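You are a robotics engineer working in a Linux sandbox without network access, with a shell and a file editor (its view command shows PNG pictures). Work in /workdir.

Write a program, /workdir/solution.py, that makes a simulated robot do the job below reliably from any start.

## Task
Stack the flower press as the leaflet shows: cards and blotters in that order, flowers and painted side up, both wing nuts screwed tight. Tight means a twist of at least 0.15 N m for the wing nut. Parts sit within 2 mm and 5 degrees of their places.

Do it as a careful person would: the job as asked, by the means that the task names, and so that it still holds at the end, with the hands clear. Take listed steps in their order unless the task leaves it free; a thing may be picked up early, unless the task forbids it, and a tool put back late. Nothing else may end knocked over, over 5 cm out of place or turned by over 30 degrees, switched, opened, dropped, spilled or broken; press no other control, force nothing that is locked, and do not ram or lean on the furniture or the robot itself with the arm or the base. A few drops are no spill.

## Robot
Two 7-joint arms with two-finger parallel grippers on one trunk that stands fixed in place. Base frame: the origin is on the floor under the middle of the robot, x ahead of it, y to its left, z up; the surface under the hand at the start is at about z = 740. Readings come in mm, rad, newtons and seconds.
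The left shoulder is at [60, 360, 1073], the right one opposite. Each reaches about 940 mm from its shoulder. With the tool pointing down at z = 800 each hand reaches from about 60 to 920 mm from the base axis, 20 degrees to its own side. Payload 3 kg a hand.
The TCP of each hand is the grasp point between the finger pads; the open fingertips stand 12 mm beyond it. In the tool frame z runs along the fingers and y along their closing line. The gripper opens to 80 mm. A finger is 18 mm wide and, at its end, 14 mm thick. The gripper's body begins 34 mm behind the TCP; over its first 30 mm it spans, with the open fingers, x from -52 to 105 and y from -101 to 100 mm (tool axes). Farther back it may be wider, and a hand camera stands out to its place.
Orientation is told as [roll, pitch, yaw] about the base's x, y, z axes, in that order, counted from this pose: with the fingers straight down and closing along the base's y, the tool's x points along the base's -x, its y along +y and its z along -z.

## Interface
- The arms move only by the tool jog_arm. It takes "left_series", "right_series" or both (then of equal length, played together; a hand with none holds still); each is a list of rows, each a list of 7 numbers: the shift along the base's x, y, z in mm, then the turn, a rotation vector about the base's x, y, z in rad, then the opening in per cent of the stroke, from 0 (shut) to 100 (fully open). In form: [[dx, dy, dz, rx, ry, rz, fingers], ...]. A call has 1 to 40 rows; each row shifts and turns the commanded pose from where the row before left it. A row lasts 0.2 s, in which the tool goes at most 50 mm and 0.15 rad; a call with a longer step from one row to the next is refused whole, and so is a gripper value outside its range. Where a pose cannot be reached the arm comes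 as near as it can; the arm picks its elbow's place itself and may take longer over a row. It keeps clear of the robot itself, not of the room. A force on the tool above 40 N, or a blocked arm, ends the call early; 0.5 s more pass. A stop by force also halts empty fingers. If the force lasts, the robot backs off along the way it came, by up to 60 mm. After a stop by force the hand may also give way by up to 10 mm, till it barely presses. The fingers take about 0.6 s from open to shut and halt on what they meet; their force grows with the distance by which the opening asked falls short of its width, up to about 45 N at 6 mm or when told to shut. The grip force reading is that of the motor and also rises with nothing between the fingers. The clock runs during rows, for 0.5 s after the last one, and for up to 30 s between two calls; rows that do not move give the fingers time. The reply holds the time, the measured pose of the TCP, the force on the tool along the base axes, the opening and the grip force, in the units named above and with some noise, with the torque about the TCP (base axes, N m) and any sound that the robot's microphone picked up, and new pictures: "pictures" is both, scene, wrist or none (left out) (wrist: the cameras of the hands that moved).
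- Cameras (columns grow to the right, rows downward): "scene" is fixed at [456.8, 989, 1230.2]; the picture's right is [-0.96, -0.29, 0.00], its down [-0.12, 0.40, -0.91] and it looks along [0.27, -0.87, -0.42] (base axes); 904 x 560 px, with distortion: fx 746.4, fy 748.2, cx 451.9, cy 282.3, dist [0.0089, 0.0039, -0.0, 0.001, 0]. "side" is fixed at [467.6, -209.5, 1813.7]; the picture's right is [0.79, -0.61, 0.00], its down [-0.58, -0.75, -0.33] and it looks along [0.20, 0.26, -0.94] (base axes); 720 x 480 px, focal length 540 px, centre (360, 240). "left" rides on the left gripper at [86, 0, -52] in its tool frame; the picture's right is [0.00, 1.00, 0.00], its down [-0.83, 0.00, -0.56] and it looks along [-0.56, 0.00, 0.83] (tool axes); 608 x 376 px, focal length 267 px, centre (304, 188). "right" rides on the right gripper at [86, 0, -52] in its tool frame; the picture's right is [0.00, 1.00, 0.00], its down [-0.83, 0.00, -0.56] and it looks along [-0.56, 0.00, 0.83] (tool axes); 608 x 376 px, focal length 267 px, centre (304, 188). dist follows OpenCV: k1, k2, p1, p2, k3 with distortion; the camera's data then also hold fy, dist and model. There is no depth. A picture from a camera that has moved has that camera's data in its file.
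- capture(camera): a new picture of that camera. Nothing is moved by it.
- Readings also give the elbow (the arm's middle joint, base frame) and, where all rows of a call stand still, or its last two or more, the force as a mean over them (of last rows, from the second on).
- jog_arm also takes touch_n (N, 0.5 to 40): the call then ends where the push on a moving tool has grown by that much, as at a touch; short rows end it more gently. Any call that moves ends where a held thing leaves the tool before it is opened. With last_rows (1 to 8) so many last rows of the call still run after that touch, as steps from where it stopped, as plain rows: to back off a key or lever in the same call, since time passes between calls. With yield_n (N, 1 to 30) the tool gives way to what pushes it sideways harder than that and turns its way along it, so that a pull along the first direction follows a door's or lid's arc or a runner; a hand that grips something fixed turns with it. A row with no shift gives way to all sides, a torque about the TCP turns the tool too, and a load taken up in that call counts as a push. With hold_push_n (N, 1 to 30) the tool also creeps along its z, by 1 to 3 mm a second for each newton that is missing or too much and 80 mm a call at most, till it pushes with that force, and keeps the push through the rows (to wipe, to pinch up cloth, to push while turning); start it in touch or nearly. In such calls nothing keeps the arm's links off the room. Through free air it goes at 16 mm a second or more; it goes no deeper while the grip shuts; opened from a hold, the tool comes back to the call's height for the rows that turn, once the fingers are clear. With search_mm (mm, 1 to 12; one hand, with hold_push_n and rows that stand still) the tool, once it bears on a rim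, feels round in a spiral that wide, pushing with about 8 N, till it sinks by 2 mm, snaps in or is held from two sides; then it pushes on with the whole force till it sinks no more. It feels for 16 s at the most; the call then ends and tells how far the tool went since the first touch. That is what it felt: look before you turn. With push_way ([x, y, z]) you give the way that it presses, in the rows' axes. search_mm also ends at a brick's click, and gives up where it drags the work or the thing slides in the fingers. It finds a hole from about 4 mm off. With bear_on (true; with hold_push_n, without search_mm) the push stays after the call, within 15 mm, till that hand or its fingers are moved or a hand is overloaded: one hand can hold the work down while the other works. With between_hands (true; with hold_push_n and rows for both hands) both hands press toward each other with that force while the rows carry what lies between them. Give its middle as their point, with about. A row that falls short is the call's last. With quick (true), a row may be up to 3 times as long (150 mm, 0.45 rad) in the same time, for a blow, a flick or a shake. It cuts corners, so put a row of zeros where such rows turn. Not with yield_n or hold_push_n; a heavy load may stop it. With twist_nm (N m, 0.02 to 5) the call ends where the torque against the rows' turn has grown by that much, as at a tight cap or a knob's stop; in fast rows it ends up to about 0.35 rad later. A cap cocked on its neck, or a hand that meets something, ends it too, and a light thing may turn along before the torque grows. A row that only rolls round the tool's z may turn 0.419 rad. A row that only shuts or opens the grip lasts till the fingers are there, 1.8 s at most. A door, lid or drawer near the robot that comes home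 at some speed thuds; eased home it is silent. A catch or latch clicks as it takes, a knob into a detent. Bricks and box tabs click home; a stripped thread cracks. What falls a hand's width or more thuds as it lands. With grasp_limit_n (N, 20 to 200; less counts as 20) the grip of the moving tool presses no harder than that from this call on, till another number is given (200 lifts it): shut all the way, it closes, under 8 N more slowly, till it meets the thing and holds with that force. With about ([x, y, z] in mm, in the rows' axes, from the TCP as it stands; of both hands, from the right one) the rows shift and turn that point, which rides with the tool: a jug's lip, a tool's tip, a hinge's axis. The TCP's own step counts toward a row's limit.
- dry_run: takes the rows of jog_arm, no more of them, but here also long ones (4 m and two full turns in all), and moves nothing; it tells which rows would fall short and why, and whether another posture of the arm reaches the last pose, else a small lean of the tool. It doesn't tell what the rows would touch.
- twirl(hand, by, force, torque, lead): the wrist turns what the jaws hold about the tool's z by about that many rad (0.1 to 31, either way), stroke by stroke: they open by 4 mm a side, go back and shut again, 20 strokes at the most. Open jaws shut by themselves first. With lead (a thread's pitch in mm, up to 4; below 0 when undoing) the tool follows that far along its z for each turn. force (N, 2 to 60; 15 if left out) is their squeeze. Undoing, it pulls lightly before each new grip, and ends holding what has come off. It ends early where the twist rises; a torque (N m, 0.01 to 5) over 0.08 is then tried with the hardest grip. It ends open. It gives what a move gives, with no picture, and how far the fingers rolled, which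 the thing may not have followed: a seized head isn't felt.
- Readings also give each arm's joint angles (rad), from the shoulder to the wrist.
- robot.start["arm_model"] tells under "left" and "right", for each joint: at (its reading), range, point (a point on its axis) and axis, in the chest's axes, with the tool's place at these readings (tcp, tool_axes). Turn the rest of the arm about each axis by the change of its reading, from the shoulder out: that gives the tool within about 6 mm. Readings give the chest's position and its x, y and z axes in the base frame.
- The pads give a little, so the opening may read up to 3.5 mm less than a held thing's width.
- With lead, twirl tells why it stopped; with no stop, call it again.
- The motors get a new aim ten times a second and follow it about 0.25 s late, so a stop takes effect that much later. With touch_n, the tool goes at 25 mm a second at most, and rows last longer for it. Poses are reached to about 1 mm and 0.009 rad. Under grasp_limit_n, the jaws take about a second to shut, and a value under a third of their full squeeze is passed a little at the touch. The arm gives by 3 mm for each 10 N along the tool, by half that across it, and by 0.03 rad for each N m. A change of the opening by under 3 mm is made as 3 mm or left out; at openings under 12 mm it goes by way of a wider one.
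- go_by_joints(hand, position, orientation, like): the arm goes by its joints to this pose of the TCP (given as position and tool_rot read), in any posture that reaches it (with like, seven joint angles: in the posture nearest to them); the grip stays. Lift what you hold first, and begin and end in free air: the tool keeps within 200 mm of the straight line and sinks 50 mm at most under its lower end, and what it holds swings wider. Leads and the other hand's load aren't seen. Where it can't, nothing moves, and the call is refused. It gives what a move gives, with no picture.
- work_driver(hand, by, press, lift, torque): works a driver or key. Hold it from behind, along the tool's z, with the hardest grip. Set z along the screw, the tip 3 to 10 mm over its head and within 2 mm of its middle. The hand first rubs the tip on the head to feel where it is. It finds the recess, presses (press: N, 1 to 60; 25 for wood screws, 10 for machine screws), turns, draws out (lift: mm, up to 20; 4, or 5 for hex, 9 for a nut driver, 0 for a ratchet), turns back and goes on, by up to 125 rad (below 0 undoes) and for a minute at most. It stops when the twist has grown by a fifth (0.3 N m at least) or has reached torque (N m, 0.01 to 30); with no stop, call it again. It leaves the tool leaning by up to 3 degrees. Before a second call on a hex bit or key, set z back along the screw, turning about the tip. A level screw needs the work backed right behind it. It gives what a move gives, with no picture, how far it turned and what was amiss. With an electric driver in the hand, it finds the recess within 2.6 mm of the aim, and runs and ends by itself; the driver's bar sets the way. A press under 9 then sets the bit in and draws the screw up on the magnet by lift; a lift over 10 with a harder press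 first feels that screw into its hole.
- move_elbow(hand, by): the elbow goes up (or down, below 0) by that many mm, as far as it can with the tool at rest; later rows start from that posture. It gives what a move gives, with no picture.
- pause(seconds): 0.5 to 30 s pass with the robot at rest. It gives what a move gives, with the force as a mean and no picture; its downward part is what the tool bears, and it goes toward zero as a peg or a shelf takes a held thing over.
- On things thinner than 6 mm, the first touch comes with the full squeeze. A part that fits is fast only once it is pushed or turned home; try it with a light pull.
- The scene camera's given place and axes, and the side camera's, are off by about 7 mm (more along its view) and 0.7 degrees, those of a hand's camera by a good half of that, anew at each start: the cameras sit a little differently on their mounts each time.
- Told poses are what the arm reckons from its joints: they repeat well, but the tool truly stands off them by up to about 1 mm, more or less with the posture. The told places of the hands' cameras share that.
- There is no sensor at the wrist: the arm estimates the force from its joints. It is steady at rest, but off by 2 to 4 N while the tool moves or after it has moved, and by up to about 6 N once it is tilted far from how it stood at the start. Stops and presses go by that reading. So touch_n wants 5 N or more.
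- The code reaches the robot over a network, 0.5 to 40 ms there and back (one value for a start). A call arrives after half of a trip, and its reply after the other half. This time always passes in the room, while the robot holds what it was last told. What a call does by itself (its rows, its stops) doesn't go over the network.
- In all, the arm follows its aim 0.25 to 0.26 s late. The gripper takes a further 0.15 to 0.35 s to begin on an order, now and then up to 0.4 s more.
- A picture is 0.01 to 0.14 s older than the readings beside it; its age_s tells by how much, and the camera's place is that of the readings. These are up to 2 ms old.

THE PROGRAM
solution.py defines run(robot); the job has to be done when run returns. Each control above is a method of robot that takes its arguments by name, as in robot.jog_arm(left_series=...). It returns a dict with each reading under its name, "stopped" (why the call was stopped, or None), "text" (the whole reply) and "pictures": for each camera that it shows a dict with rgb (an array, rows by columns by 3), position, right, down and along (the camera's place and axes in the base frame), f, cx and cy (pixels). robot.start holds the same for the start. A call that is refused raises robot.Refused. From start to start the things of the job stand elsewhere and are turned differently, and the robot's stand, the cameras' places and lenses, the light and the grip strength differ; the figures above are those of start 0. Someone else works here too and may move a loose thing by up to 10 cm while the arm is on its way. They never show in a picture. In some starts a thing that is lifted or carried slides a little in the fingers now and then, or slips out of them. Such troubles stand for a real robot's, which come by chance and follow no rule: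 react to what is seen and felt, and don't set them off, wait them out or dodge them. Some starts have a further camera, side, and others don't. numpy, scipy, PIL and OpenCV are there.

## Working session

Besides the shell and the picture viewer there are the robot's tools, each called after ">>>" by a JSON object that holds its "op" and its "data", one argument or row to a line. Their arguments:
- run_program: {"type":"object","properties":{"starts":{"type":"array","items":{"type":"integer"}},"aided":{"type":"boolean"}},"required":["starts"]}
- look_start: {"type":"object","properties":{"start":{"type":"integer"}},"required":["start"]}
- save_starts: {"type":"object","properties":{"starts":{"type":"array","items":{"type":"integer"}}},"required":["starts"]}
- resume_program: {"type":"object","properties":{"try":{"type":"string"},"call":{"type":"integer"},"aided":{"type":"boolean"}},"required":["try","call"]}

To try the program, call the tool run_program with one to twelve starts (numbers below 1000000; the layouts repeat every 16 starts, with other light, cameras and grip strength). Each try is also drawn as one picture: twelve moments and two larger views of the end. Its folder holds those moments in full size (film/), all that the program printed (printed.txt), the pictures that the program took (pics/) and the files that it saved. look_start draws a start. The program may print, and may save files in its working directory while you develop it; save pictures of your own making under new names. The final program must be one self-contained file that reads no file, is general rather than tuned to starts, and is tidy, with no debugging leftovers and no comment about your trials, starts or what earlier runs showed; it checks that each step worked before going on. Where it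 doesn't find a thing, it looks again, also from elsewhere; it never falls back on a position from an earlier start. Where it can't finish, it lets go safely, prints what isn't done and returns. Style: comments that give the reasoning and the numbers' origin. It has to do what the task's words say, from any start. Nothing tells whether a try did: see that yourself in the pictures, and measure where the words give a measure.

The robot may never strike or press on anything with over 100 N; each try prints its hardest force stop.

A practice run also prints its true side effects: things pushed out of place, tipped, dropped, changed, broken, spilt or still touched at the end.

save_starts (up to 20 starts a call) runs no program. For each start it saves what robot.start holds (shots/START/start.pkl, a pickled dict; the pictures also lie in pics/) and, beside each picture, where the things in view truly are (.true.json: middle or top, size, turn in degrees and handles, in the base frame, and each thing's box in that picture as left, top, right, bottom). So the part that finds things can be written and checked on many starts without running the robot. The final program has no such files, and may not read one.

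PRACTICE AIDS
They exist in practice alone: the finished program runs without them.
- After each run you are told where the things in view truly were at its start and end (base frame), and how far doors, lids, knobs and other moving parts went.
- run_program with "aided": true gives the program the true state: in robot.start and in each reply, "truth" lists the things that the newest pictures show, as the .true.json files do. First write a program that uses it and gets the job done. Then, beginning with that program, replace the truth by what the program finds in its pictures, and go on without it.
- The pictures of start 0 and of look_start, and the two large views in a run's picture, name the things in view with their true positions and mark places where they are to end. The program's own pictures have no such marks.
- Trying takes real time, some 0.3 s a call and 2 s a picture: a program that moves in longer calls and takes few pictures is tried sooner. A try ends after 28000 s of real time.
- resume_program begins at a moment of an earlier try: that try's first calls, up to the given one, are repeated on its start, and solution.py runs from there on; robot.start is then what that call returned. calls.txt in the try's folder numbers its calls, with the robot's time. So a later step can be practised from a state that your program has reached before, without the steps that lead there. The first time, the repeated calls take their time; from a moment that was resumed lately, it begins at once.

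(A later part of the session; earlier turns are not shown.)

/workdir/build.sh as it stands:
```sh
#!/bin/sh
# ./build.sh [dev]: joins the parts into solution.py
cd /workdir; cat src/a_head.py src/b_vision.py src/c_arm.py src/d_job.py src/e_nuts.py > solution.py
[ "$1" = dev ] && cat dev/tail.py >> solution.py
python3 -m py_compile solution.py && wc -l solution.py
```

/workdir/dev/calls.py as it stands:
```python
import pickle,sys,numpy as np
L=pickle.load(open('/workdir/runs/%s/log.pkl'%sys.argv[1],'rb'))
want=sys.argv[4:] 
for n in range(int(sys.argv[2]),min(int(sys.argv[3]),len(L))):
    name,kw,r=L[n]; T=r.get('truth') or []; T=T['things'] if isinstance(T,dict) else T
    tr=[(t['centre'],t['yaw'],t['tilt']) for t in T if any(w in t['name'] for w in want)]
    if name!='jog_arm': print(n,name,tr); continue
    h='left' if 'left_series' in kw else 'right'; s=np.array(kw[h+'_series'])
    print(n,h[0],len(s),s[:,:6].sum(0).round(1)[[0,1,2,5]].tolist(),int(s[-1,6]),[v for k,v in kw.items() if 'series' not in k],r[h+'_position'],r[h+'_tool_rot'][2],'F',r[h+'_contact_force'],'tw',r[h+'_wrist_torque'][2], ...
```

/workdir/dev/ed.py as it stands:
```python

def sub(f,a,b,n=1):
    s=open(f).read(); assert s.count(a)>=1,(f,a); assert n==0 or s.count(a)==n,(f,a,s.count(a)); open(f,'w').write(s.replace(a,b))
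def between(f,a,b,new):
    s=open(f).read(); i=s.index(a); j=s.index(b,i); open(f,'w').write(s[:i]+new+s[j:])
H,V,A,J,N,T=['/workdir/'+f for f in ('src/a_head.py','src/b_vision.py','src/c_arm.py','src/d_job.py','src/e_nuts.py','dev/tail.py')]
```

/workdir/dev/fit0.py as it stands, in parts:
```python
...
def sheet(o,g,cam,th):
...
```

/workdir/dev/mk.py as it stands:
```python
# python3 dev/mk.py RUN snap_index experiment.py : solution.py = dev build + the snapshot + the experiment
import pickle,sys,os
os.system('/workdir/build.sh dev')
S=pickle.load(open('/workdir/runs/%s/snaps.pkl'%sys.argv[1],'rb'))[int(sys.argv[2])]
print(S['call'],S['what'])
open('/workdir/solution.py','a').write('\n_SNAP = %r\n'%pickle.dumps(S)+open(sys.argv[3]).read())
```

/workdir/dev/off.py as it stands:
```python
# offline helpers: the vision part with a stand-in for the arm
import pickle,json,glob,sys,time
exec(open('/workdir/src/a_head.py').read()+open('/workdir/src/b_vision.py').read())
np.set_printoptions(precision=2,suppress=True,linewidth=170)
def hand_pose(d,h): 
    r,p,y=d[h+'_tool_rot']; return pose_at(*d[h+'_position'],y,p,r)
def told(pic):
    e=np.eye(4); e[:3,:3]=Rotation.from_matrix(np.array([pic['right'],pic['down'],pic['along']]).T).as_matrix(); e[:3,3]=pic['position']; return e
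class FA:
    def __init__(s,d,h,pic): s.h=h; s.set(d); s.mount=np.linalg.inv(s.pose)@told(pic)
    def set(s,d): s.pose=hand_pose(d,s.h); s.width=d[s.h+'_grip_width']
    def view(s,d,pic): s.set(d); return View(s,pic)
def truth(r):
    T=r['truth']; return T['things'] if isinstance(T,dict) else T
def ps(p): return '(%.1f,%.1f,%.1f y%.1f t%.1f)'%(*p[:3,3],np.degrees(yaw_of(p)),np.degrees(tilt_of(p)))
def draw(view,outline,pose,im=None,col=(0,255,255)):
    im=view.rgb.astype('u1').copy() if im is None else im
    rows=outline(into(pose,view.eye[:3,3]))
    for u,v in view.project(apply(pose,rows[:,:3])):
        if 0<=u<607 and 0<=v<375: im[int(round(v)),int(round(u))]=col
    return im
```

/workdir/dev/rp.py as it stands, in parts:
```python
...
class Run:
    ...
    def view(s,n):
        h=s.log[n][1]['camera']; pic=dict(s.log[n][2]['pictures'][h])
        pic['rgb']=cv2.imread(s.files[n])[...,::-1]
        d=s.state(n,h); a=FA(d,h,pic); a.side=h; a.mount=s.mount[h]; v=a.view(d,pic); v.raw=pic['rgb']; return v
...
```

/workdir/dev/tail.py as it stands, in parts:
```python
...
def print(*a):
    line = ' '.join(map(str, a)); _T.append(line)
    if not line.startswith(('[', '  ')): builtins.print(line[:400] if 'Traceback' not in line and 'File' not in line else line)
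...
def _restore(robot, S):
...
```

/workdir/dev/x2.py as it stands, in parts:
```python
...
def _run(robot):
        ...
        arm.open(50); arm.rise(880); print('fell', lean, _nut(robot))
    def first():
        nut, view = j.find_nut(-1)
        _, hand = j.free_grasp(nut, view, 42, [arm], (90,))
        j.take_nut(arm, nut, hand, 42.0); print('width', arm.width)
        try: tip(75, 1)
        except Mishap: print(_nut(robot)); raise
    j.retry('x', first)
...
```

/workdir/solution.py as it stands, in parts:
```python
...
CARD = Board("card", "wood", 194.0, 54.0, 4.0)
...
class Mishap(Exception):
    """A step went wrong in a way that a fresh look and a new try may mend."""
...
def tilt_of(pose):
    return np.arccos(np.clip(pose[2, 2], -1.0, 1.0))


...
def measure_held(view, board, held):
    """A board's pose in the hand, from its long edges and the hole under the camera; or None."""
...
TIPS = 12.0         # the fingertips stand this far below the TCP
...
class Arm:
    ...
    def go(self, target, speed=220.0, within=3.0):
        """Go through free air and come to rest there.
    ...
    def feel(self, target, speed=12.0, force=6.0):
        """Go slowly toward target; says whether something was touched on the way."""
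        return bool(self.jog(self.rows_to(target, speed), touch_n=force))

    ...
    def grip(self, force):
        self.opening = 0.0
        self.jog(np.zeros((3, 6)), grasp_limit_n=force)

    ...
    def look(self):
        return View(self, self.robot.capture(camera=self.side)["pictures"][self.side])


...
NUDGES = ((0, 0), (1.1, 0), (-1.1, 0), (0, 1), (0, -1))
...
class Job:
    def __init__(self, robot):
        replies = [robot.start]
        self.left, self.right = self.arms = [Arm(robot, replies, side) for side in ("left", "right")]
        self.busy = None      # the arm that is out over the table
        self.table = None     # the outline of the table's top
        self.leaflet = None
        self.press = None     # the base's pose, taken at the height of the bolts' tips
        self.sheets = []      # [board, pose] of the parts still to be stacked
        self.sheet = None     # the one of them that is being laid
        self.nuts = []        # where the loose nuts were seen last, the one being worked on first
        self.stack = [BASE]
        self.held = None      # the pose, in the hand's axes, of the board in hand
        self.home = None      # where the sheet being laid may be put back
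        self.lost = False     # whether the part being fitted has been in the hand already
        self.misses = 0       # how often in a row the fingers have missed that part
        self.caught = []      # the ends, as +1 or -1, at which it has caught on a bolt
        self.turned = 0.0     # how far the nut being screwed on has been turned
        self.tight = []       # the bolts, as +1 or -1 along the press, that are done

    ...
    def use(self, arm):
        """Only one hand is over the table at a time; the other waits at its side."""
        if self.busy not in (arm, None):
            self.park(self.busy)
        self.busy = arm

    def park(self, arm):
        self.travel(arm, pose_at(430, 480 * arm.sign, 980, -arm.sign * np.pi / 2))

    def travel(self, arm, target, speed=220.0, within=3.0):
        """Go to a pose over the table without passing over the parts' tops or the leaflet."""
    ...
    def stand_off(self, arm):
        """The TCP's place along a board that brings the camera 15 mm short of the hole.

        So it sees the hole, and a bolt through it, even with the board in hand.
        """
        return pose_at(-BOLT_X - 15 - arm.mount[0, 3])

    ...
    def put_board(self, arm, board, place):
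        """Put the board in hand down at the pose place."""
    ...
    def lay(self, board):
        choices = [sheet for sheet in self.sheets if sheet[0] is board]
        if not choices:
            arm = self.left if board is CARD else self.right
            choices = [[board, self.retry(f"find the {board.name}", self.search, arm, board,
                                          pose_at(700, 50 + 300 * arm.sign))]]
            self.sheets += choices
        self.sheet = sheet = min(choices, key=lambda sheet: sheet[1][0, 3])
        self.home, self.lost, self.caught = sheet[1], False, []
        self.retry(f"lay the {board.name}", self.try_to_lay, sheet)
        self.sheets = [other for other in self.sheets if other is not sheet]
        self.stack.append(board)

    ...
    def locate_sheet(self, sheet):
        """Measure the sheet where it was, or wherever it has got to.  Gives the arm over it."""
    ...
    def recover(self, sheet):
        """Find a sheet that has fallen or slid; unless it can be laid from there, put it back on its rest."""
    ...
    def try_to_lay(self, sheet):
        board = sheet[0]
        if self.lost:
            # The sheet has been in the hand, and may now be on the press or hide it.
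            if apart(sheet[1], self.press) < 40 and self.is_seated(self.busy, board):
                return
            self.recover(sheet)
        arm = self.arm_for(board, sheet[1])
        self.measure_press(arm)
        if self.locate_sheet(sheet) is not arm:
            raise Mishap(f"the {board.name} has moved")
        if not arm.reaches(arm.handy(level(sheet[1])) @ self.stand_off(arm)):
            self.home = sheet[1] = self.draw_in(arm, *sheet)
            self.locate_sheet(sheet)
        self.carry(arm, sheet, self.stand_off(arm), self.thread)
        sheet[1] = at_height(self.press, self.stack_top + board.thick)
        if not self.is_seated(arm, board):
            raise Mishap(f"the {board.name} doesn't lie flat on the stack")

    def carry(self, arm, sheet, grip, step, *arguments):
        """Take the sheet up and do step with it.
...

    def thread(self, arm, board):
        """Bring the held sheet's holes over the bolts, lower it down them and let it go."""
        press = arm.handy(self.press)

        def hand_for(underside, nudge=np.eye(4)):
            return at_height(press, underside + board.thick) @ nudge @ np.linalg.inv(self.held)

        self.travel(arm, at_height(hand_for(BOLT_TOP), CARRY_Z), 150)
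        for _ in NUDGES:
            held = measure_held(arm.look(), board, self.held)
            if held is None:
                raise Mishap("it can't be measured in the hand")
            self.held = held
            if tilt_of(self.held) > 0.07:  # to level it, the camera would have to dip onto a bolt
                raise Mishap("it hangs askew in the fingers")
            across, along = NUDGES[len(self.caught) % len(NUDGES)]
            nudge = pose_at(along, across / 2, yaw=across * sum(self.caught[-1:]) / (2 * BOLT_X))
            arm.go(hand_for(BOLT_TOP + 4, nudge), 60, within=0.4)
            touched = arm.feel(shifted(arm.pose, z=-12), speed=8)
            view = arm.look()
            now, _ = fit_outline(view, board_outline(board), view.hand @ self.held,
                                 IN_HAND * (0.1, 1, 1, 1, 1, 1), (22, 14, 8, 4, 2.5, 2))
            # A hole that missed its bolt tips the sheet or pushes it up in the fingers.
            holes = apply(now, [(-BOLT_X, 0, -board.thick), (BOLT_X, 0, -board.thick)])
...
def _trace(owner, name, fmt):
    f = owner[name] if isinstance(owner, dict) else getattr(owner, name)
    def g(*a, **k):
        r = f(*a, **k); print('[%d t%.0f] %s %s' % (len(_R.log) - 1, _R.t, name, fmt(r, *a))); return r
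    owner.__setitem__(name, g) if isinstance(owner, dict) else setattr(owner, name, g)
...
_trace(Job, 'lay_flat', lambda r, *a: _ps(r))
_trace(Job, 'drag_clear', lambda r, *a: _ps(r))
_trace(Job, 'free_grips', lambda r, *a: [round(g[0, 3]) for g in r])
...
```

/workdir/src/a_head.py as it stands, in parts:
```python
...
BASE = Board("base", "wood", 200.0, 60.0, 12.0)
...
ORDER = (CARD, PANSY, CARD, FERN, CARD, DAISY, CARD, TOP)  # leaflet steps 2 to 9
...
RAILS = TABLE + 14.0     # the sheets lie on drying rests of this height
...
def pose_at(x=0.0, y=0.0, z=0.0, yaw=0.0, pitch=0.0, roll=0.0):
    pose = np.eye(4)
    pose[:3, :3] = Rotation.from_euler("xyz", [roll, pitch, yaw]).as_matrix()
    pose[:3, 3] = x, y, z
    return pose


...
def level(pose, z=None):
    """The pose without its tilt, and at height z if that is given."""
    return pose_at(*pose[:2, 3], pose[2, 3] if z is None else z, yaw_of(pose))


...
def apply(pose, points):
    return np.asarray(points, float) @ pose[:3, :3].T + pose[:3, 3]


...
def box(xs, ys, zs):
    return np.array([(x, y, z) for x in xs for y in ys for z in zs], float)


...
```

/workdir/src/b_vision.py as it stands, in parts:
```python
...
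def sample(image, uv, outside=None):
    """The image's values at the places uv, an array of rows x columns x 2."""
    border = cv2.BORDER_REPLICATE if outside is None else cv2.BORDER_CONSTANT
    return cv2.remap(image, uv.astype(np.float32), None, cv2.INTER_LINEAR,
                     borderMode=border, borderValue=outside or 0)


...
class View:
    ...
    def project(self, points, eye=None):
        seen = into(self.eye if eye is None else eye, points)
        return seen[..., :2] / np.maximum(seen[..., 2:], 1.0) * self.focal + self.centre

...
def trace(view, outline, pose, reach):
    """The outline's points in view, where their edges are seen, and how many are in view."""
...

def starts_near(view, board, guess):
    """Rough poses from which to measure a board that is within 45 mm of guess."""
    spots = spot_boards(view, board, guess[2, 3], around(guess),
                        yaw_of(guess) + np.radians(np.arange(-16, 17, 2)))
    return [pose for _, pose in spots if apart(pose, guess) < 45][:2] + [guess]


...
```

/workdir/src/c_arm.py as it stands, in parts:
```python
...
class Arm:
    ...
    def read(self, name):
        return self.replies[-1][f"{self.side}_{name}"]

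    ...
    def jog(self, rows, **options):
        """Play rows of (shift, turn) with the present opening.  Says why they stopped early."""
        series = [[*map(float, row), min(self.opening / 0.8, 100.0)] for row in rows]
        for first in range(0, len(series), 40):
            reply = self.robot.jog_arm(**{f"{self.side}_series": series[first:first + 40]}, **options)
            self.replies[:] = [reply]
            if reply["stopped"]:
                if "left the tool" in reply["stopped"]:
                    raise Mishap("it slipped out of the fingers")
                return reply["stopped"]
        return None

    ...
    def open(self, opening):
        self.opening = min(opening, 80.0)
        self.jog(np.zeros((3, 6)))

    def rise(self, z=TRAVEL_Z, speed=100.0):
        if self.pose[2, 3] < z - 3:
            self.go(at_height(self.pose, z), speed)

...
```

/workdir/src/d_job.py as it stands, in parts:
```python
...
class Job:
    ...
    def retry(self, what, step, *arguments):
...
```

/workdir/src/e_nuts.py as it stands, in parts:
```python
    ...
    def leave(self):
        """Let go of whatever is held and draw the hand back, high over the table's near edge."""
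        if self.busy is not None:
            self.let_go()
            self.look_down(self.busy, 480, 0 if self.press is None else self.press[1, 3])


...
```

>>> {"op": "run_program", "data": {
  "starts": [392248],
  "aided": true
}}

```text
start 392248: the program ran to its end; ended at 909 s after 541 calls; force stops 0; side effects: none; picture: runs/054_start392248/film.png
truly, at the start (base frame, mm): press base middle [605.0, 64.0, 768.0], turned -104.0 degrees; press card middle [565.0, 361.0, 756.0], turned -76.0 degrees; pansy blotter middle [677.0, -192.0, 755.0], turned -79.0 degrees; press card middle [647.0, 384.0, 756.0], turned -75.0 degrees; fern blotter middle [507.0, -220.0, 755.0], turned -80.0 degrees; press card middle [730.0, 408.0, 756.0], turned -74.0 degrees; daisy blotter middle [592.0, -206.0, 755.0], turned -82.0 degrees; press card middle [813.0, 432.0, 756.0], turned -73.0 degrees; top board middle [761.0, -178.0, 759.0], turned -81.0 degrees; wing nut middle [821.0, 149.0, 750.0], turned 150.0 degrees; wing nut middle [614.0, 222.0, 750.0], turned -68.0 degrees; drying rest middle [634.0, -199.0, 747.0], turned -81.0 degrees; drying rest middle [689.0, 396.0, 747.0], turned -74.0 degrees
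truly, at the end (base frame, mm): press base middle [602.0, 65.0, 768.0], turned -106.0 degrees; press card middle [603.0, 65.0, 754.0], turned -105.0 degrees; pansy blotter middle [603.0, 65.0, 757.0], turned -105.0 degrees; press card middle [602.0, 65.0, 761.0], turned -105.0 degrees; fern blotter middle [603.0, 64.0, 764.0], turned -105.0 degrees; press card middle [602.0, 64.0, 768.0], turned -105.0 degrees; daisy blotter middle [602.0, 65.0, 771.0], turned -106.0 degrees; press card middle [602.0, 65.0, 775.0], turned -106.0 degrees; top board middle [602.0, 64.0, 782.0], turned -105.0 degrees; wing nut middle [580.0, -14.0, 797.0], turned -172.0 degrees; wing nut middle [624.0, 143.0, 797.0], turned 11.0 degrees; drying rest middle [634.0, -199.0, 747.0], turned -81.0 degrees
Trying again to lay the top board: it slipped out of the fingers.
The press is stacked and both wing nuts are tight.
END t=909 calls=542
```

```bash
cd /workdir && cat > dev/x9.py <<'E'

def _run(robot):
    j = _restore(robot, pickle.loads(_SNAP)); board = ORDER[len(j.stack) - 1]
    j.sheet = sheet = min([s for s in j.sheets if s[0] is board], key=lambda s: s[1][0, 3])
    j.home, j.lost, j.caught = sheet[1], True, []
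    j.busy.opening = j.busy.width
    sheet[1] = level(j.busy.pose, RAILS + board.thick); j.busy.rise()
    j.retry('lay', j.try_to_lay, sheet); print('LAID'); j.leave()
E
python3 dev/mk.py 054_start392248 2 dev/x9.py
```

```text
1920 solution.py
59 lay the pansy blotter
```

>>> {"op": "resume_program", "data": {
  "try": "052_start392248",
  "call": 70,
  "aided": true
}}

```text
start 392248: the program ran to its end; ended at 235 s after 85 calls; force stops 0; side effects: none; picture: runs/055_start392248/film.png
truly, at the start (base frame, mm): press base middle [605.0, 64.0, 768.0], turned -104.0 degrees; press card middle [565.0, 361.0, 756.0], turned -76.0 degrees; pansy blotter middle [677.0, -192.0, 755.0], turned -79.0 degrees; press card middle [647.0, 384.0, 756.0], turned -75.0 degrees; fern blotter middle [507.0, -220.0, 755.0], turned -80.0 degrees; press card middle [730.0, 408.0, 756.0], turned -74.0 degrees; daisy blotter middle [592.0, -206.0, 755.0], turned -82.0 degrees; press card middle [813.0, 432.0, 756.0], turned -73.0 degrees; top board middle [761.0, -178.0, 759.0], turned -81.0 degrees; wing nut middle [821.0, 149.0, 750.0], turned 150.0 degrees; wing nut middle [614.0, 222.0, 750.0], turned -68.0 degrees; drying rest middle [634.0, -199.0, 747.0], turned -81.0 degrees; drying rest middle [689.0, 396.0, 747.0], turned -74.0 degrees
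truly, at the end (base frame, mm): 
Trying again to lay: it slipped out of the fingers.
LAID
END t=235 calls=86
```

```bash
cd /workdir && cut -c1-120 runs/055_start392248/trace.txt; python3 dev/calls.py 055_start392248 10 30 pansy | cut -c1-230
```

```text
[3 t116] STEP lay
[5 t117] measure_stack right pansy blotter None
[9 t122] find_leaning (633.6,40.4,754.8 y-104.9 t26.7) [-16. -33. -42.]
[16 t140] drag_clear (681.9,27.4,743.0 y-104.9 t0.0)
[20 t145] find_leaning False
[22 t149] measure_board pansy blotter (657.5,34.5,743.0 y75.5 t0.0)
[24 t150] measure_board pansy blotter (657.1,34.4,742.6 y75.6 t0.1)
[24 t150] free_grips []
[31 t166] drag_clear (705.4,47.3,743.0 y75.6 t0.0)
[33 t167] measure_board pansy blotter (688.4,42.1,742.5 y75.9 t0.2)
[35 t168] measure_board pansy blotter (688.4,41.8,742.3 y75.9 t0.2)
[35 t168] free_grips [-5]
Trying again to lay: it slipped out of the fingers.
[48 t188] measure_board pansy blotter (684.8,-1.5,742.4 y81.3 t0.2)
[50 t189] measure_board pansy blotter (684.9,-1.4,742.5 y81.4 t0.3)
[50 t189] free_grips [40]
[61 t206] measure_stack right card (601.9,64.3,756.0 y75.1 t0.0)
[63 t209] measure_board pansy blotter (672.9,-190.6,757.0 y102.1 t0.1)
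[70 t219] measure_held (4.5,0.3,-4.8 y0.1 t0.8) was (4.6,-0.0,-4.3 y0.1 t0.4)
[82 t232] measure_stack right pansy blotter (601.9,64.5,759.0 y75.0 t0.0)
LAID
END t=235 calls=86
10 r 11 [-115.4, 32.1, 170.0, -1.3] 100 [] [544.0, 41.0, 1030.3] 0.0 F [-1.1, -2.0, 1.8] tw -0.06 w 79.9  ([633, 41, 753], -105, 155)
11 capture [([633.0, 41.0, 753.0], -105.0, 155)]
12 r 11 [74.1, 3.5, -195.3, 1.4] 0 [] [617.3, 45.4, 835.4] 1.394 F [-2.2, -1.3, 2.7] tw 0.02 w 20.2  ([633, 41, 753], -105, 155)
13 r 4 [0.8, -0.9, -42.5, 0.0] 0 [] [619.0, 44.1, 792.3] 1.397 F [-2.2, -1.9, 0.4] tw 0.03 w 0.0  ([633, 41, 753], -105, 155)
14 r 17 [-0.9, 0.4, -39.3, -0.0] 0 [6.0] [618.0, 44.3, 771.4] 1.398 F [-2.6, -0.2, 1.4] tw 0.02 w 0.0 stopped in row 11  ([640, 39, 757], -105, 180)
15 r 20 [48.3, -12.9, 0.0, 0.0] 0 [6] [665.7, 32.7, 755.5] 1.398 F [-3.3, -1.1, 8.4] tw 0.0 w 0.0  ([657, 35, 741], -105, 180)
16 r 5 [0.0, 0.0, 79.5, 0.0] 0 [] [665.5, 31.9, 832.7] 1.398 F [-1.2, -0.7, 0.9] tw -0.06 w 0.0  ([657, 35, 741], -105, 180)
17 r 5 [-132.7, 9.1, 27.3, -0.1] 100 [] [533.0, 41.8, 859.7] 1.325 F [-2.2, -2.1, 1.0] tw 0.04 w 79.9  ([657, 35, 741], -105, 180)
18 capture [([657.0, 35.0, 741.0], -105.0, 180)]
19 r 4 [125.8, -32.7, 0.3, -0.0] 100 [] [659.1, 8.4, 859.8] 1.316 F [-2.0, -2.6, 1.1] tw -0.06 w 79.9  ([657, 35, 741], -105, 180)
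20 capture [([657.0, 35.0, 741.0], -105.0, 180)]
21 r 2 [21.5, 14.3, -24.8, -0.0] 85 [] [679.5, 23.0, 834.3] 1.316 F [-1.7, -1.6, 1.3] tw -0.09 w 69.8  ([657, 35, 741], -105, 180)
22 capture [([657.0, 35.0, 741.0], -105.0, 180)]
23 r 2 [-23.2, 6.8, 0.7, 0.0] 85 [] [656.4, 30.0, 836.1] 1.316 F [-1.7, -0.9, 0.6] tw 0.13 w 67.0  ([657, 35, 741], -105, 180)
24 capture [([657.0, 35.0, 741.0], -105.0, 180)]
25 r 11 [-89.3, 4.4, 193.9, -1.3] 100 [] [567.9, 33.4, 1029.5] 0.002 F [-2.8, -0.6, 0.8] tw -0.08 w 79.9  ([657, 35, 741], -105, 180)
26 capture [([657.0, 35.0, 741.0], -105.0, 180)]
27 r 11 [89.2, 1.0, -194.5, 1.4] 0 [] [657.3, 34.7, 835.1] 1.37 F [-1.6, 0.2, 1.6] tw -0.01 w 14.8  ([657, 35, 741], -105, 180)
28 r 5 [-0.2, -0.3, -62.5, -0.0] 0 [] [657.1, 34.0, 772.8] 1.37 F [-2.1, -1.0, 0.6] tw -0.03 w 0.0  ([657, 35, 741], -105, 180)
29 r 9 [0.0, 0.4, -19.8, -0.0] 0 [6.0] [657.8, 34.7, 755.2] 1.361 F [-1.8, 0.2, 3.0] tw -0.01 w 0.0  ([658, 35, 741], -105, 180)
```

View /workdir/runs/055_start392248/film.png

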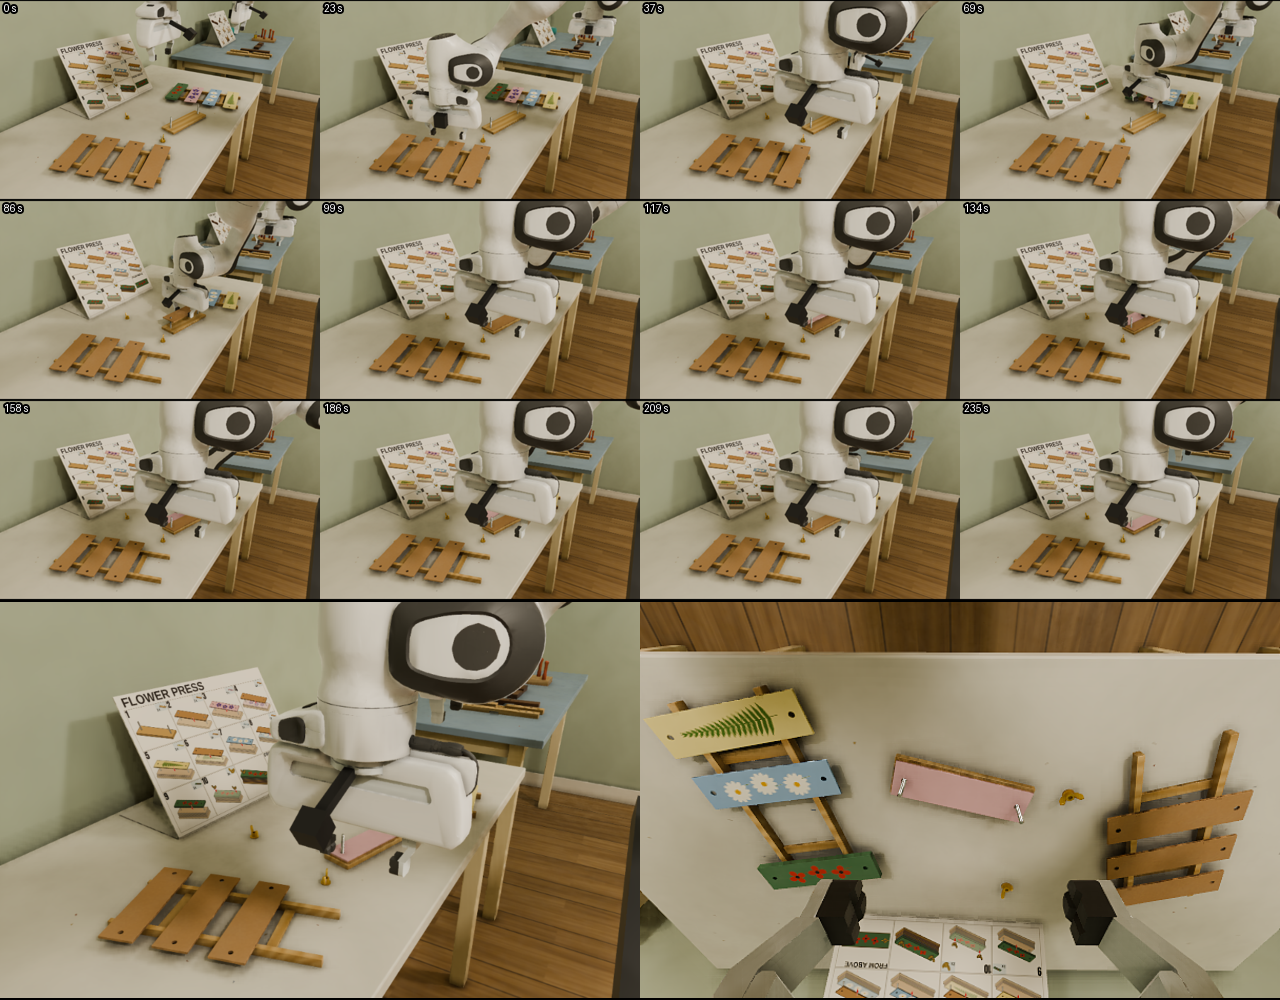

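```bash
cd /workdir && python3 dev/calls.py 055_start392248 1 10 pansy | cut -c1-200; cat dev/t_ik.py | head -60; python3 - <<'E'
import pickle
d=pickle.load(open('/workdir/shots/8/start.pkl','rb'))
for j in d['arm_model']['right']['joints'] if 'joints' in d['arm_model']['right'] else [d['arm_model']['right']]: print(j)
E
```

```text
1 capture [([605.0, 48.0, 783.0], -105.0, 97)]
2 capture [([605.0, 48.0, 783.0], -105.0, 97)]
3 r 3 [0.0, 0.0, 29.4, 0.0] 20 [] [603.6, 60.6, 834.1] 1.309 F [-3.8, -2.2, 0.3] tw 0.01 w 16.6  ([633, 41, 753], -105, 155)
4 r 2 [0.8, -1.6, 0.9, 0.0] 85 [] [604.2, 58.7, 834.9] 1.321 F [-2.7, -0.8, 0.0] tw -0.06 w 68.4  ([633, 41, 753], -105, 155)
5 capture [([633.0, 41.0, 753.0], -105.0, 155)]
6 r 3 [-71.4, -17.7, 25.1, 0.0] 100 [] [533.0, 41.0, 859.7] 1.321 F [-2.2, -1.1, 2.1] tw -0.07 w 79.9  ([633, 41, 753], -105, 155)
7 capture [([633.0, 41.0, 753.0], -105.0, 155)]
8 r 4 [125.8, -31.9, 0.3, 0.0] 100 [] [659.0, 8.3, 860.0] 1.323 F [-1.8, -3.1, 1.6] tw 0.01 w 79.9  ([633, 41, 753], -105, 155)
9 capture [([633.0, 41.0, 753.0], -105.0, 155)]
import pickle,sys,glob; sys.path.insert(0,'/workdir')
from solution import *
np.set_printoptions(precision=2,suppress=True,linewidth=170)
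class R: start=pickle.load(open('/workdir/shots/25/start.pkl','rb'))
j=Job(R); arm=j.left; M=R.start['arm_model']['left']; lim=np.array(M['range'])
def fk(q):
    T=np.eye(4); P=[]
    for k in range(7):
        p=np.array(M['point'][k]); a=np.array(M['axis'][k]); X=np.eye(4); X[:3,:3]=Rotation.from_rotvec(a/np.linalg.norm(a)*(q[k]-M['at'][k])).as_matrix(); X[:3,3]=p-X[:3,:3]@p
        P.append(apply(T,p)+(0,0,1073)); T=T@X
    return np.array(P),shifted(T@pose_at(*M['tcp']),z=1073)
def ik(q,t):
    def f(x):
        e=np.linalg.inv(t)@fk(x)[1]; return np.r_[e[:3,3],200*Rotation.from_matrix(e[:3,:3]).as_rotvec(),(x-q)*3,x[2]*0.3]
    r=least_squares(f,np.clip(q,lim[:,0]+1e-3,lim[:,1]-1e-3),bounds=lim.T); return r.x,np.linalg.norm(r.fun[:6])
for xy in ((625,143),(720,0)):
  for phi in range(-200,120,20):
    p=pose_at(*xy,804); yaw=arm.bearing(p)+np.radians(phi); q=np.array(M['at'])
    for s in np.linspace(0,1,5): q,e=ik(q,pose_at(*xy,880,arm.mid_yaw(p)*(1-s)+yaw*s))
    for s in np.linspace(0,1,8): q,e=ik(q,pose_at(*xy,880-76*s,yaw,np.radians(75)*s))
    t=pose_at(*xy,804,yaw,np.radians(75)); P=fk(q)[0]
    print(xy,phi,'err %.1f'%e,'stretch %.0f'%arm.stretch(t),'j6z %.0f'%P[5,2],'elbow z %.0f'%P[3,2],q)
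{'at': [0.07994, -0.00227, 0.07313, 2.19336, 0.0007, 0.95086, 0.15411], 'range': [[-2.86234, 2.86234], [-1.72788, 1.72788], [-2.86234, 2.86234], [0.10472, 3.03687], [-2.86234, 2.86234], [-0.57596, 3.12414], [-3.64774, 2.07694]], 'point': [[60.0, -360.0, 0.0], [60.0, -360.0, 0.0], [59.3, -360.1, 316.0], [140.8, -347.5, 316.2], [497.0, -292.6, 160.1], [497.0, -292.6, 160.1], [584.0, -279.2, 53.0]], 'axis': [[0.0, 0.0, 1.0], [-0.0798, 0.9968, 0.0], [-0.0022, -0.0002, 1.0], [-0.1524, 0.9883, -0.0002], [0.8042, 0.1239, -0.5814], [-0.152, 0.9884, 0.0004], [-0.0005, 0.0003, -1.0]], 'slides': [False, False, False, False, False, False, False], 'tcp': [583.9, -279.2, -47.0], 'tool_axes': [[-1.0, 0.0015, 0.0005], [0.0015, 1.0, 0.0003], [-0.0005, 0.0003, -1.0]]}
```

```bash
cd /workdir && python3 - <<'E'
exec(open('/workdir/dev/ed.py').read())
sub(A,'''                if "left the tool" in reply["stopped"]:
''','''                if "left the tool" in reply["stopped"]:
                    self.open(self.width + 14)  # lest the closing jaws catch it by a corner
''')
sub(V,'''def starts_near(''','''def pattern(view, pose):
    """The share of a board's middle that has sharp changes of hue, as flowers do and shadows don't."""
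    grid = box(np.arange(-64, 65, 2), np.arange(-20, 21, 2), (0,)).reshape(65, 21, 3)
    hue = sample(view.tone, view.project(apply(pose, grid)))[..., :2]
    hue = cv2.blur(hue, (2, 2))
    return np.hypot(*np.gradient(hue, axis=(0, 1))).sum(2)


def starts_near(''')
E
cat > dev/t_face.py <<'E'
from rp import *
import re
B={b.name:b for b in (BASE,*ORDER)}; rows={}
for d in sorted(glob.glob('/workdir/runs/04[0-5]_start*')+['/workdir/runs/055_start392248']):
    if not os.path.exists(d+'/trace.txt'): continue
    r=Run(os.path.basename(d))
    for m in re.finditer(r'\[(\d+) t\d+\] measure_(?:board) ([\w ]+) \(([-\d.]+),([-\d.]+),([-\d.]+) y([-\d.]+) t([\d.]+)',open(d+'/trace.txt').read()):
        n=int(m[1]); x,y,z,yaw,t=map(float,m.groups()[2:]); b=B[m[2]]
        if t>2: continue
        g=pattern(r.view(n),pose_at(x,y,z,np.radians(yaw)))
        rows.setdefault(b.name+(' DOWN' if '055' in d else ''),[]).append(np.percentile(g,[50,80,90,95]))
for k,v in rows.items(): print(k,len(v),'min',(np.min(v,0)*100).round(1),'med',(np.median(v,0)*100).round(1),'max',(np.max(v,0)*100).round(1))
E
cd dev; python3 t_face.py
```

```text
card 156 min [0.6 0.8 1.  1.1] med [0.8 1.3 1.7 2.6] max [1.4 2.9 4.4 5.4]
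pansy blotter 39 min [ 6.2 28.3 35.1 39.9] med [ 6.9 31.5 39.1 52. ] max [ 8.1 35.3 44.1 73.8]
fern blotter 43 min [ 6.1 18.9 23.2 26.8] med [ 9.7 30.3 37.6 42.5] max [13.9 46.6 59.5 65.6]
daisy blotter 39 min [ 2.5  7.5  8.9 19.9] med [ 3.4 10.6 12.8 37. ] max [ 4.4 14.3 17.9 52.6]
top board 65 min [11.  61.3 79.7 88.5] med [ 13.5  87.8 112.9 127.5] max [ 18.5  97.7 127.1 140.8]
pansy blotter DOWN 7 min [0.6 0.8 0.9 1. ] med [0.6 0.9 1.  1.1] max [0.8 1.3 2.6 5.9]
```

```bash
cd /workdir && python3 - <<'E'
exec(open('/workdir/dev/ed.py').read())
between(V,'def pattern(view, pose):','def starts_near(','''def shows_flowers(view, pose):
    """Whether a board's middle has sharp changes of hue, which shadows don't make.

    A fifth of it changes by over 0.075 in 2 mm on the palest flowers, and by under 0.03 on a plain face.
    """
    grid = box(np.arange(-64, 65, 2), np.arange(-20, 21, 2), (0,)).reshape(65, 21, 3)
    hue = cv2.blur(sample(view.tone, view.project(apply(pose, grid)))[..., :2], (2, 2))
    return np.percentile(np.hypot(*np.gradient(hue, axis=(0, 1))).sum(2), 80) > 0.047


''')
sub(J,'''        self.home = None      # where the sheet being laid may be put back
''','''        self.home = None      # where the sheet being laid may be put back
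        self.vacated = []     # the places on the rests from which sheets have been taken
''')
sub(J,'''        self.home, self.lost, self.caught = sheet[1], False, []
''','''        self.home, self.lost, self.caught = sheet[1], False, []
        self.vacated.append(self.home)
''')
sub(J,'''        self.carry(arm, sheet, self.stand_off(arm), self.thread)
''','''        if board is not CARD and not shows_flowers(arm.look(), sheet[1]):
            self.carry(arm, sheet, self.stand_off(arm), self.turn_over)
            sheet[1] = self.home
            raise Mishap("it lay face down, and has been turned over")
        self.carry(arm, sheet, self.stand_off(arm), self.thread)
''')
sub(J,'''    def thread(self, arm, board):''','''    def turn_over(self, arm, board):
        """Pass the held sheet to the other hand, which takes it from behind and lays it on a rest.

        The hands lie level and face each other, high enough for their bodies to clear the bolts.
        """
        other, opening = self.left if arm is self.right else self.right, board.width + 14
        arm.rise(940)
        self.travel(arm, pose_at(560, 30, 940, roll=-arm.sign * np.pi / 2), 150, within=1.0)
        self.measure_in_hand(arm, board)
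        back = arm.pose @ self.held @ pose_at(z=-board.thick, roll=np.pi)
        hand = back @ pose_at(45, z=TIPS - 5 - board.thick)  # 55 mm from the first hand's fingers
        try:
            other.opening = opening
            other.go(hand @ pose_at(z=90))
            other.go(hand @ pose_at(z=24), 80, within=0.8)
            other.feel(hand, speed=20)
            other.grip(20)
            if abs(other.width - board.width + 0.6) > 3:
                raise Mishap(f"the other hand missed the {board.name}")
        except Mishap:
            other.open(opening)
            other.go(hand @ pose_at(z=90), 80)
            self.park(other)
            raise
        arm.open(opening)
        arm.go(arm.pose @ pose_at(z=90), 80)
        self.use(other)
        self.held = np.linalg.inv(other.pose) @ back
        self.home = level(min(self.vacated, key=other.stretch), RAILS + board.thick)
        self.put_board(other, board, self.home)

    def measure_in_hand(self, arm, board):
        held = measure_held(arm.look(), board, self.held)
        if held is None:
            raise Mishap("it can't be measured in the hand")
        self.held = held
        if tilt_of(held) > 0.07:  # to level it, the camera would have to dip onto a bolt
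            raise Mishap("it hangs askew in the fingers")

    def thread(self, arm, board):''')
between(J,'''            held = measure_held(arm.look(), board, self.held)
            if held is None:
                raise Mishap("it can't be measured in the hand")
            self.held = held
            if tilt_of(self.held)''','            across, along = NUDGES','''            self.measure_in_hand(arm, board)
''')
sub(T,"_trace(Job, 'drag_clear'","_trace(_G, 'shows_flowers', lambda r, *a: r)\n_trace(Job, 'drag_clear'")
E
cat > dev/x10.py <<'E'

def _run(robot):
    j = _restore(robot, pickle.loads(_SNAP)); board = ORDER[len(j.stack) - 1]
    j.vacated = [pose_at(*p) for p in _VAC]
    j.sheet = sheet = min([s for s in j.sheets if s[0] is board], key=lambda s: s[1][0, 3])
    j.home, j.lost, j.caught = sheet[1], False, []; j.vacated.append(j.home)
    arm = j.locate_sheet(sheet)
    j.carry(arm, sheet, j.stand_off(arm), j.turn_over); sheet[1] = j.home; print('FLIPPED', len(_R.log))
    j.retry('lay', j.try_to_lay, sheet); print('LAID'); j.leave()
E
python3 dev/mk.py 054_start392248 8 dev/x10.py; echo "_VAC=[(565,361,758,np.radians(-76)),(647,384,758,np.radians(-75)),(507,-220,757,np.radians(-80))]" >> solution.py
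```

```text
1972 solution.py
196 lay the top board
```

>>> {"op": "resume_program", "data": {
  "try": "054_start392248",
  "call": 196,
  "aided": true
}}

```text
start 392248: the program ran to its end; ended at 305 s after 12 calls; force stops 0; side effects: none; picture: runs/056_start392248/film.png
truly, at the start (base frame, mm): press base middle [605.0, 64.0, 768.0], turned -104.0 degrees; press card middle [565.0, 361.0, 756.0], turned -76.0 degrees; pansy blotter middle [677.0, -192.0, 755.0], turned -79.0 degrees; press card middle [647.0, 384.0, 756.0], turned -75.0 degrees; fern blotter middle [507.0, -220.0, 755.0], turned -80.0 degrees; press card middle [730.0, 408.0, 756.0], turned -74.0 degrees; daisy blotter middle [592.0, -206.0, 755.0], turned -82.0 degrees; press card middle [813.0, 432.0, 756.0], turned -73.0 degrees; top board middle [761.0, -178.0, 759.0], turned -81.0 degrees; wing nut middle [821.0, 149.0, 750.0], turned 150.0 degrees; wing nut middle [614.0, 222.0, 750.0], turned -68.0 degrees; drying rest middle [634.0, -199.0, 747.0], turned -81.0 degrees; drying rest middle [689.0, 396.0, 747.0], turned -74.0 degrees
truly, at the end (base frame, mm): press base middle [606.0, 64.0, 768.0], turned -104.0 degrees; press card middle [607.0, 65.0, 754.0], turned -104.0 degrees; pansy blotter middle [606.0, 64.0, 757.0], turned -104.0 degrees; press card middle [606.0, 64.0, 761.0], turned -104.0 degrees; fern blotter middle [606.0, 64.0, 764.0], turned -104.0 degrees; press card middle [606.0, 63.0, 768.0], turned -104.0 degrees; daisy blotter middle [606.0, 64.0, 771.0], turned -104.0 degrees; press card middle [606.0, 65.0, 775.0], turned -104.0 degrees; top board middle [762.0, -180.0, 759.0], turned -83.0 degrees; wing nut middle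 [821.0, 149.0, 750.0], turned 150.0 degrees; wing nut middle [614.0, 222.0, 750.0], turned -68.0 degrees; drying rest middle [634.0, -199.0, 747.0], turned -81.0 degrees; leaflet middle [1018.0, 20.0, 873.0], turned -95.0 degrees; drying rest middle [689.0, 396.0, 747.0], turned -74.0 degrees
Traceback (most recent call last):
  File "solution.py", line 1968, in run
    try: _run(_R)
         ~~~~^^^^
  File "solution.py", line 1982, in _run
    j.carry(arm, sheet, j.stand_off(arm), j.turn_over); sheet[1] = j.home; print('FLIPPED', len(_R.log))
    ~~~~~~~^^^^^^^^^^^^^^^^^^^^^^^^^^^^^^^^^^^^^^^^^^^
  File "solution.py", line 1491, in carry
    arm.rise(CARRY_Z, 60)
    ~~~~~~~~^^^^^^^^^^^^^
  File "solution.py", line 838, in rise
    self.go(at_height(self.pose, z), speed)
    ~~~~~~~^^^^^^^^^^^^^^^^^^^^^^^^^^^^^^^^
  File "solution.py", line 788, in go
    stopped = self.jog(np.r_[self.rows_to(target, speed), np.zeros((1, 6))])
  File "solution.py", line 757, in jog
    raise Mishap("it slipped out of the fingers")
<run_path>.Mishap: it slipped out of the fingers

END t=305 calls=13
```

```bash
cd /workdir && python3 - <<'E'
exec(open('/workdir/dev/ed.py').read())
sub('/workdir/dev/x10.py','''    arm = j.locate_sheet(sheet)
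    j.carry(arm, sheet, j.stand_off(arm), j.turn_over); sheet[1] = j.home; print('FLIPPED', len(_R.log))
''','''    def first():
        if j.lost: j.recover(sheet)
        arm = j.locate_sheet(sheet)
        j.carry(arm, sheet, j.stand_off(arm), j.turn_over); sheet[1] = j.home; print('FLIPPED', len(_R.log))
    j.retry('flip', first)
''')
E
python3 dev/mk.py 054_start392248 8 dev/x10.py; echo "_VAC=[(565,361,758,np.radians(-76)),(647,384,758,np.radians(-75)),(507,-220,757,np.radians(-80))]; TRIES=3" >> solution.py
```

```text
1972 solution.py
196 lay the top board
```

>>> {"op": "resume_program", "data": {
  "try": "054_start392248",
  "call": 196,
  "aided": true
}}

```text
start 392248: the program ran to its end; ended at 448 s after 96 calls; force stops 0; side effects: none; picture: runs/057_start392248/film.png
truly, at the start (base frame, mm): press base middle [605.0, 64.0, 768.0], turned -104.0 degrees; press card middle [565.0, 361.0, 756.0], turned -76.0 degrees; pansy blotter middle [677.0, -192.0, 755.0], turned -79.0 degrees; press card middle [647.0, 384.0, 756.0], turned -75.0 degrees; fern blotter middle [507.0, -220.0, 755.0], turned -80.0 degrees; press card middle [730.0, 408.0, 756.0], turned -74.0 degrees; daisy blotter middle [592.0, -206.0, 755.0], turned -82.0 degrees; press card middle [813.0, 432.0, 756.0], turned -73.0 degrees; top board middle [761.0, -178.0, 759.0], turned -81.0 degrees; wing nut middle [821.0, 149.0, 750.0], turned 150.0 degrees; wing nut middle [614.0, 222.0, 750.0], turned -68.0 degrees; drying rest middle [634.0, -199.0, 747.0], turned -81.0 degrees; drying rest middle [689.0, 396.0, 747.0], turned -74.0 degrees
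truly, at the end (base frame, mm): press base middle [606.0, 64.0, 768.0], turned -104.0 degrees; press card middle [607.0, 65.0, 754.0], turned -104.0 degrees; pansy blotter middle [606.0, 64.0, 757.0], turned -104.0 degrees; press card middle [606.0, 64.0, 761.0], turned -104.0 degrees; fern blotter middle [606.0, 64.0, 764.0], turned -104.0 degrees; press card middle [606.0, 63.0, 767.0], turned -104.0 degrees; daisy blotter middle [606.0, 64.0, 771.0], turned -104.0 degrees; press card middle [606.0, 65.0, 774.0], turned -104.0 degrees; top board middle [606.0, 64.0, 781.0], turned -104.0 degrees; wing nut middle [821.0, 149.0, 750.0], turned 150.0 degrees; wing nut middle [614.0, 222.0, 750.0], turned -68.0 degrees; drying rest middle [689.0, 396.0, 747.0], turned -74.0 degrees; drying rest middle [634.0, -199.0, 747.0], turned -81.0 degrees
Trying again to flip: it slipped out of the fingers.
FLIPPED 41
Trying again to lay: it lay face down, and has been turned over.
LAID
END t=448 calls=97
```

```bash
cd /workdir && wc -l src/*.py && cat build.sh && cat dev/x8.py && ls runs 2>/dev/null | tail -5; ls | head -30
```

```text
  139 src/a_head.py
  535 src/b_vision.py
  194 src/c_arm.py
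  704 src/d_job.py
  329 src/e_nuts.py
 1901 total
#!/bin/sh
# ./build.sh [dev]: joins the parts into solution.py
cd /workdir; cat src/a_head.py src/b_vision.py src/c_arm.py src/d_job.py src/e_nuts.py > solution.py
[ "$1" = dev ] && cat dev/tail.py >> solution.py
python3 -m py_compile solution.py && wc -l solution.py

import random
_done = set(); _V = []
def _truth(j, board):
    _R.capture(camera='scene')
    T = _R.log[-1][2].get('truth') or []; T = T['things'] if isinstance(T, dict) else T
    return T
def _near(j, board, T, at):
    T = [t for t in T if board.name in t['name'] and not (t['centre'][2] < j.stack_top and apart(pose_at(*t['centre']), j.press) < 6 and t['tilt'] < 3)]
    return min(T, key=lambda t: np.hypot(*(np.array(t['centre'][:2]) - at[:2, 3])), default=None)
def _say(j, t):
    return t and 'at %s z%.0f yaw %.0f tilt %s' % (into(j.press, t['centre'])[:2].round().tolist(), t['centre'][2], np.degrees(wrap(np.radians(t['yaw']) - yaw_of(j.press), np.pi)), t['tilt'])
_thread = Job.thread
def _t(j, arm, board):
    k = len(j.stack)
    if k in _done or k < _FIRST: return _thread(j, arm, board)
    _done.add(k)
    f = _rnd.uniform(-1, 1); a, d, yaw = _rnd.uniform(-20, 20), _D(f), _rnd.uniform(-0.08, 0.08)
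    j.travel(arm, at_height(arm.handy(j.press) @ pose_at(a, d, yaw=yaw) @ np.linalg.inv(j.held), CARRY_Z), 150)
    arm.open(80); arm.jog(np.zeros((4, 6))); at = arm.pose; n = len(_R.log) - 1
    if _VIEWS:
        views = []
        for x, y in ((0, 0), (0, 90), (0, -90)):
            p = j.press @ pose_at(x, y); views.append(j.look_down(arm, p[0, 3] - 60, p[1, 3], 960))
        T = _R.log[-1][2].get('truth') or []; T = T['things'] if isinstance(T, dict) else T
        _V.append(dict(call=n, board=board.name, press=j.press, top=j.stack_top, mount=arm.mount, truth=_near(j, board, T, at), views=[(v.hand, v.opening, v.focal, v.centre, v.rgb.astype(np.float16)) for v in views]))
        pickle.dump(_V, open('drops.pkl', 'wb')); arm.go(at)
    else: T = _truth(j, board)
    print('DROP', n, k, board.name[:5], 'd%.0f' % d, _say(j, _near(j, board, T, at)))
    raise Mishap('slip')
Job.thread = _t
def _run(robot):
    global _rnd, _FIRST
    _rnd = random.Random(str(robot.start['left_position']) + _SEED); _done.clear(); _V.clear(); _FIRST = _rnd.choice(_FIRSTS)
    j = Job(robot); j.survey(); j.retry('base', j.settle_base)
    try:
        for board in ORDER: j.lay(board)
    except Trouble as why: print('TROUBLE', why)
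    j.leave()
053_start9
054_start392248
055_start392248
056_start392248
057_start392248
__pycache__
build.sh
dev
pics
runs
shots
solution.py
src
start0
summ.py
```

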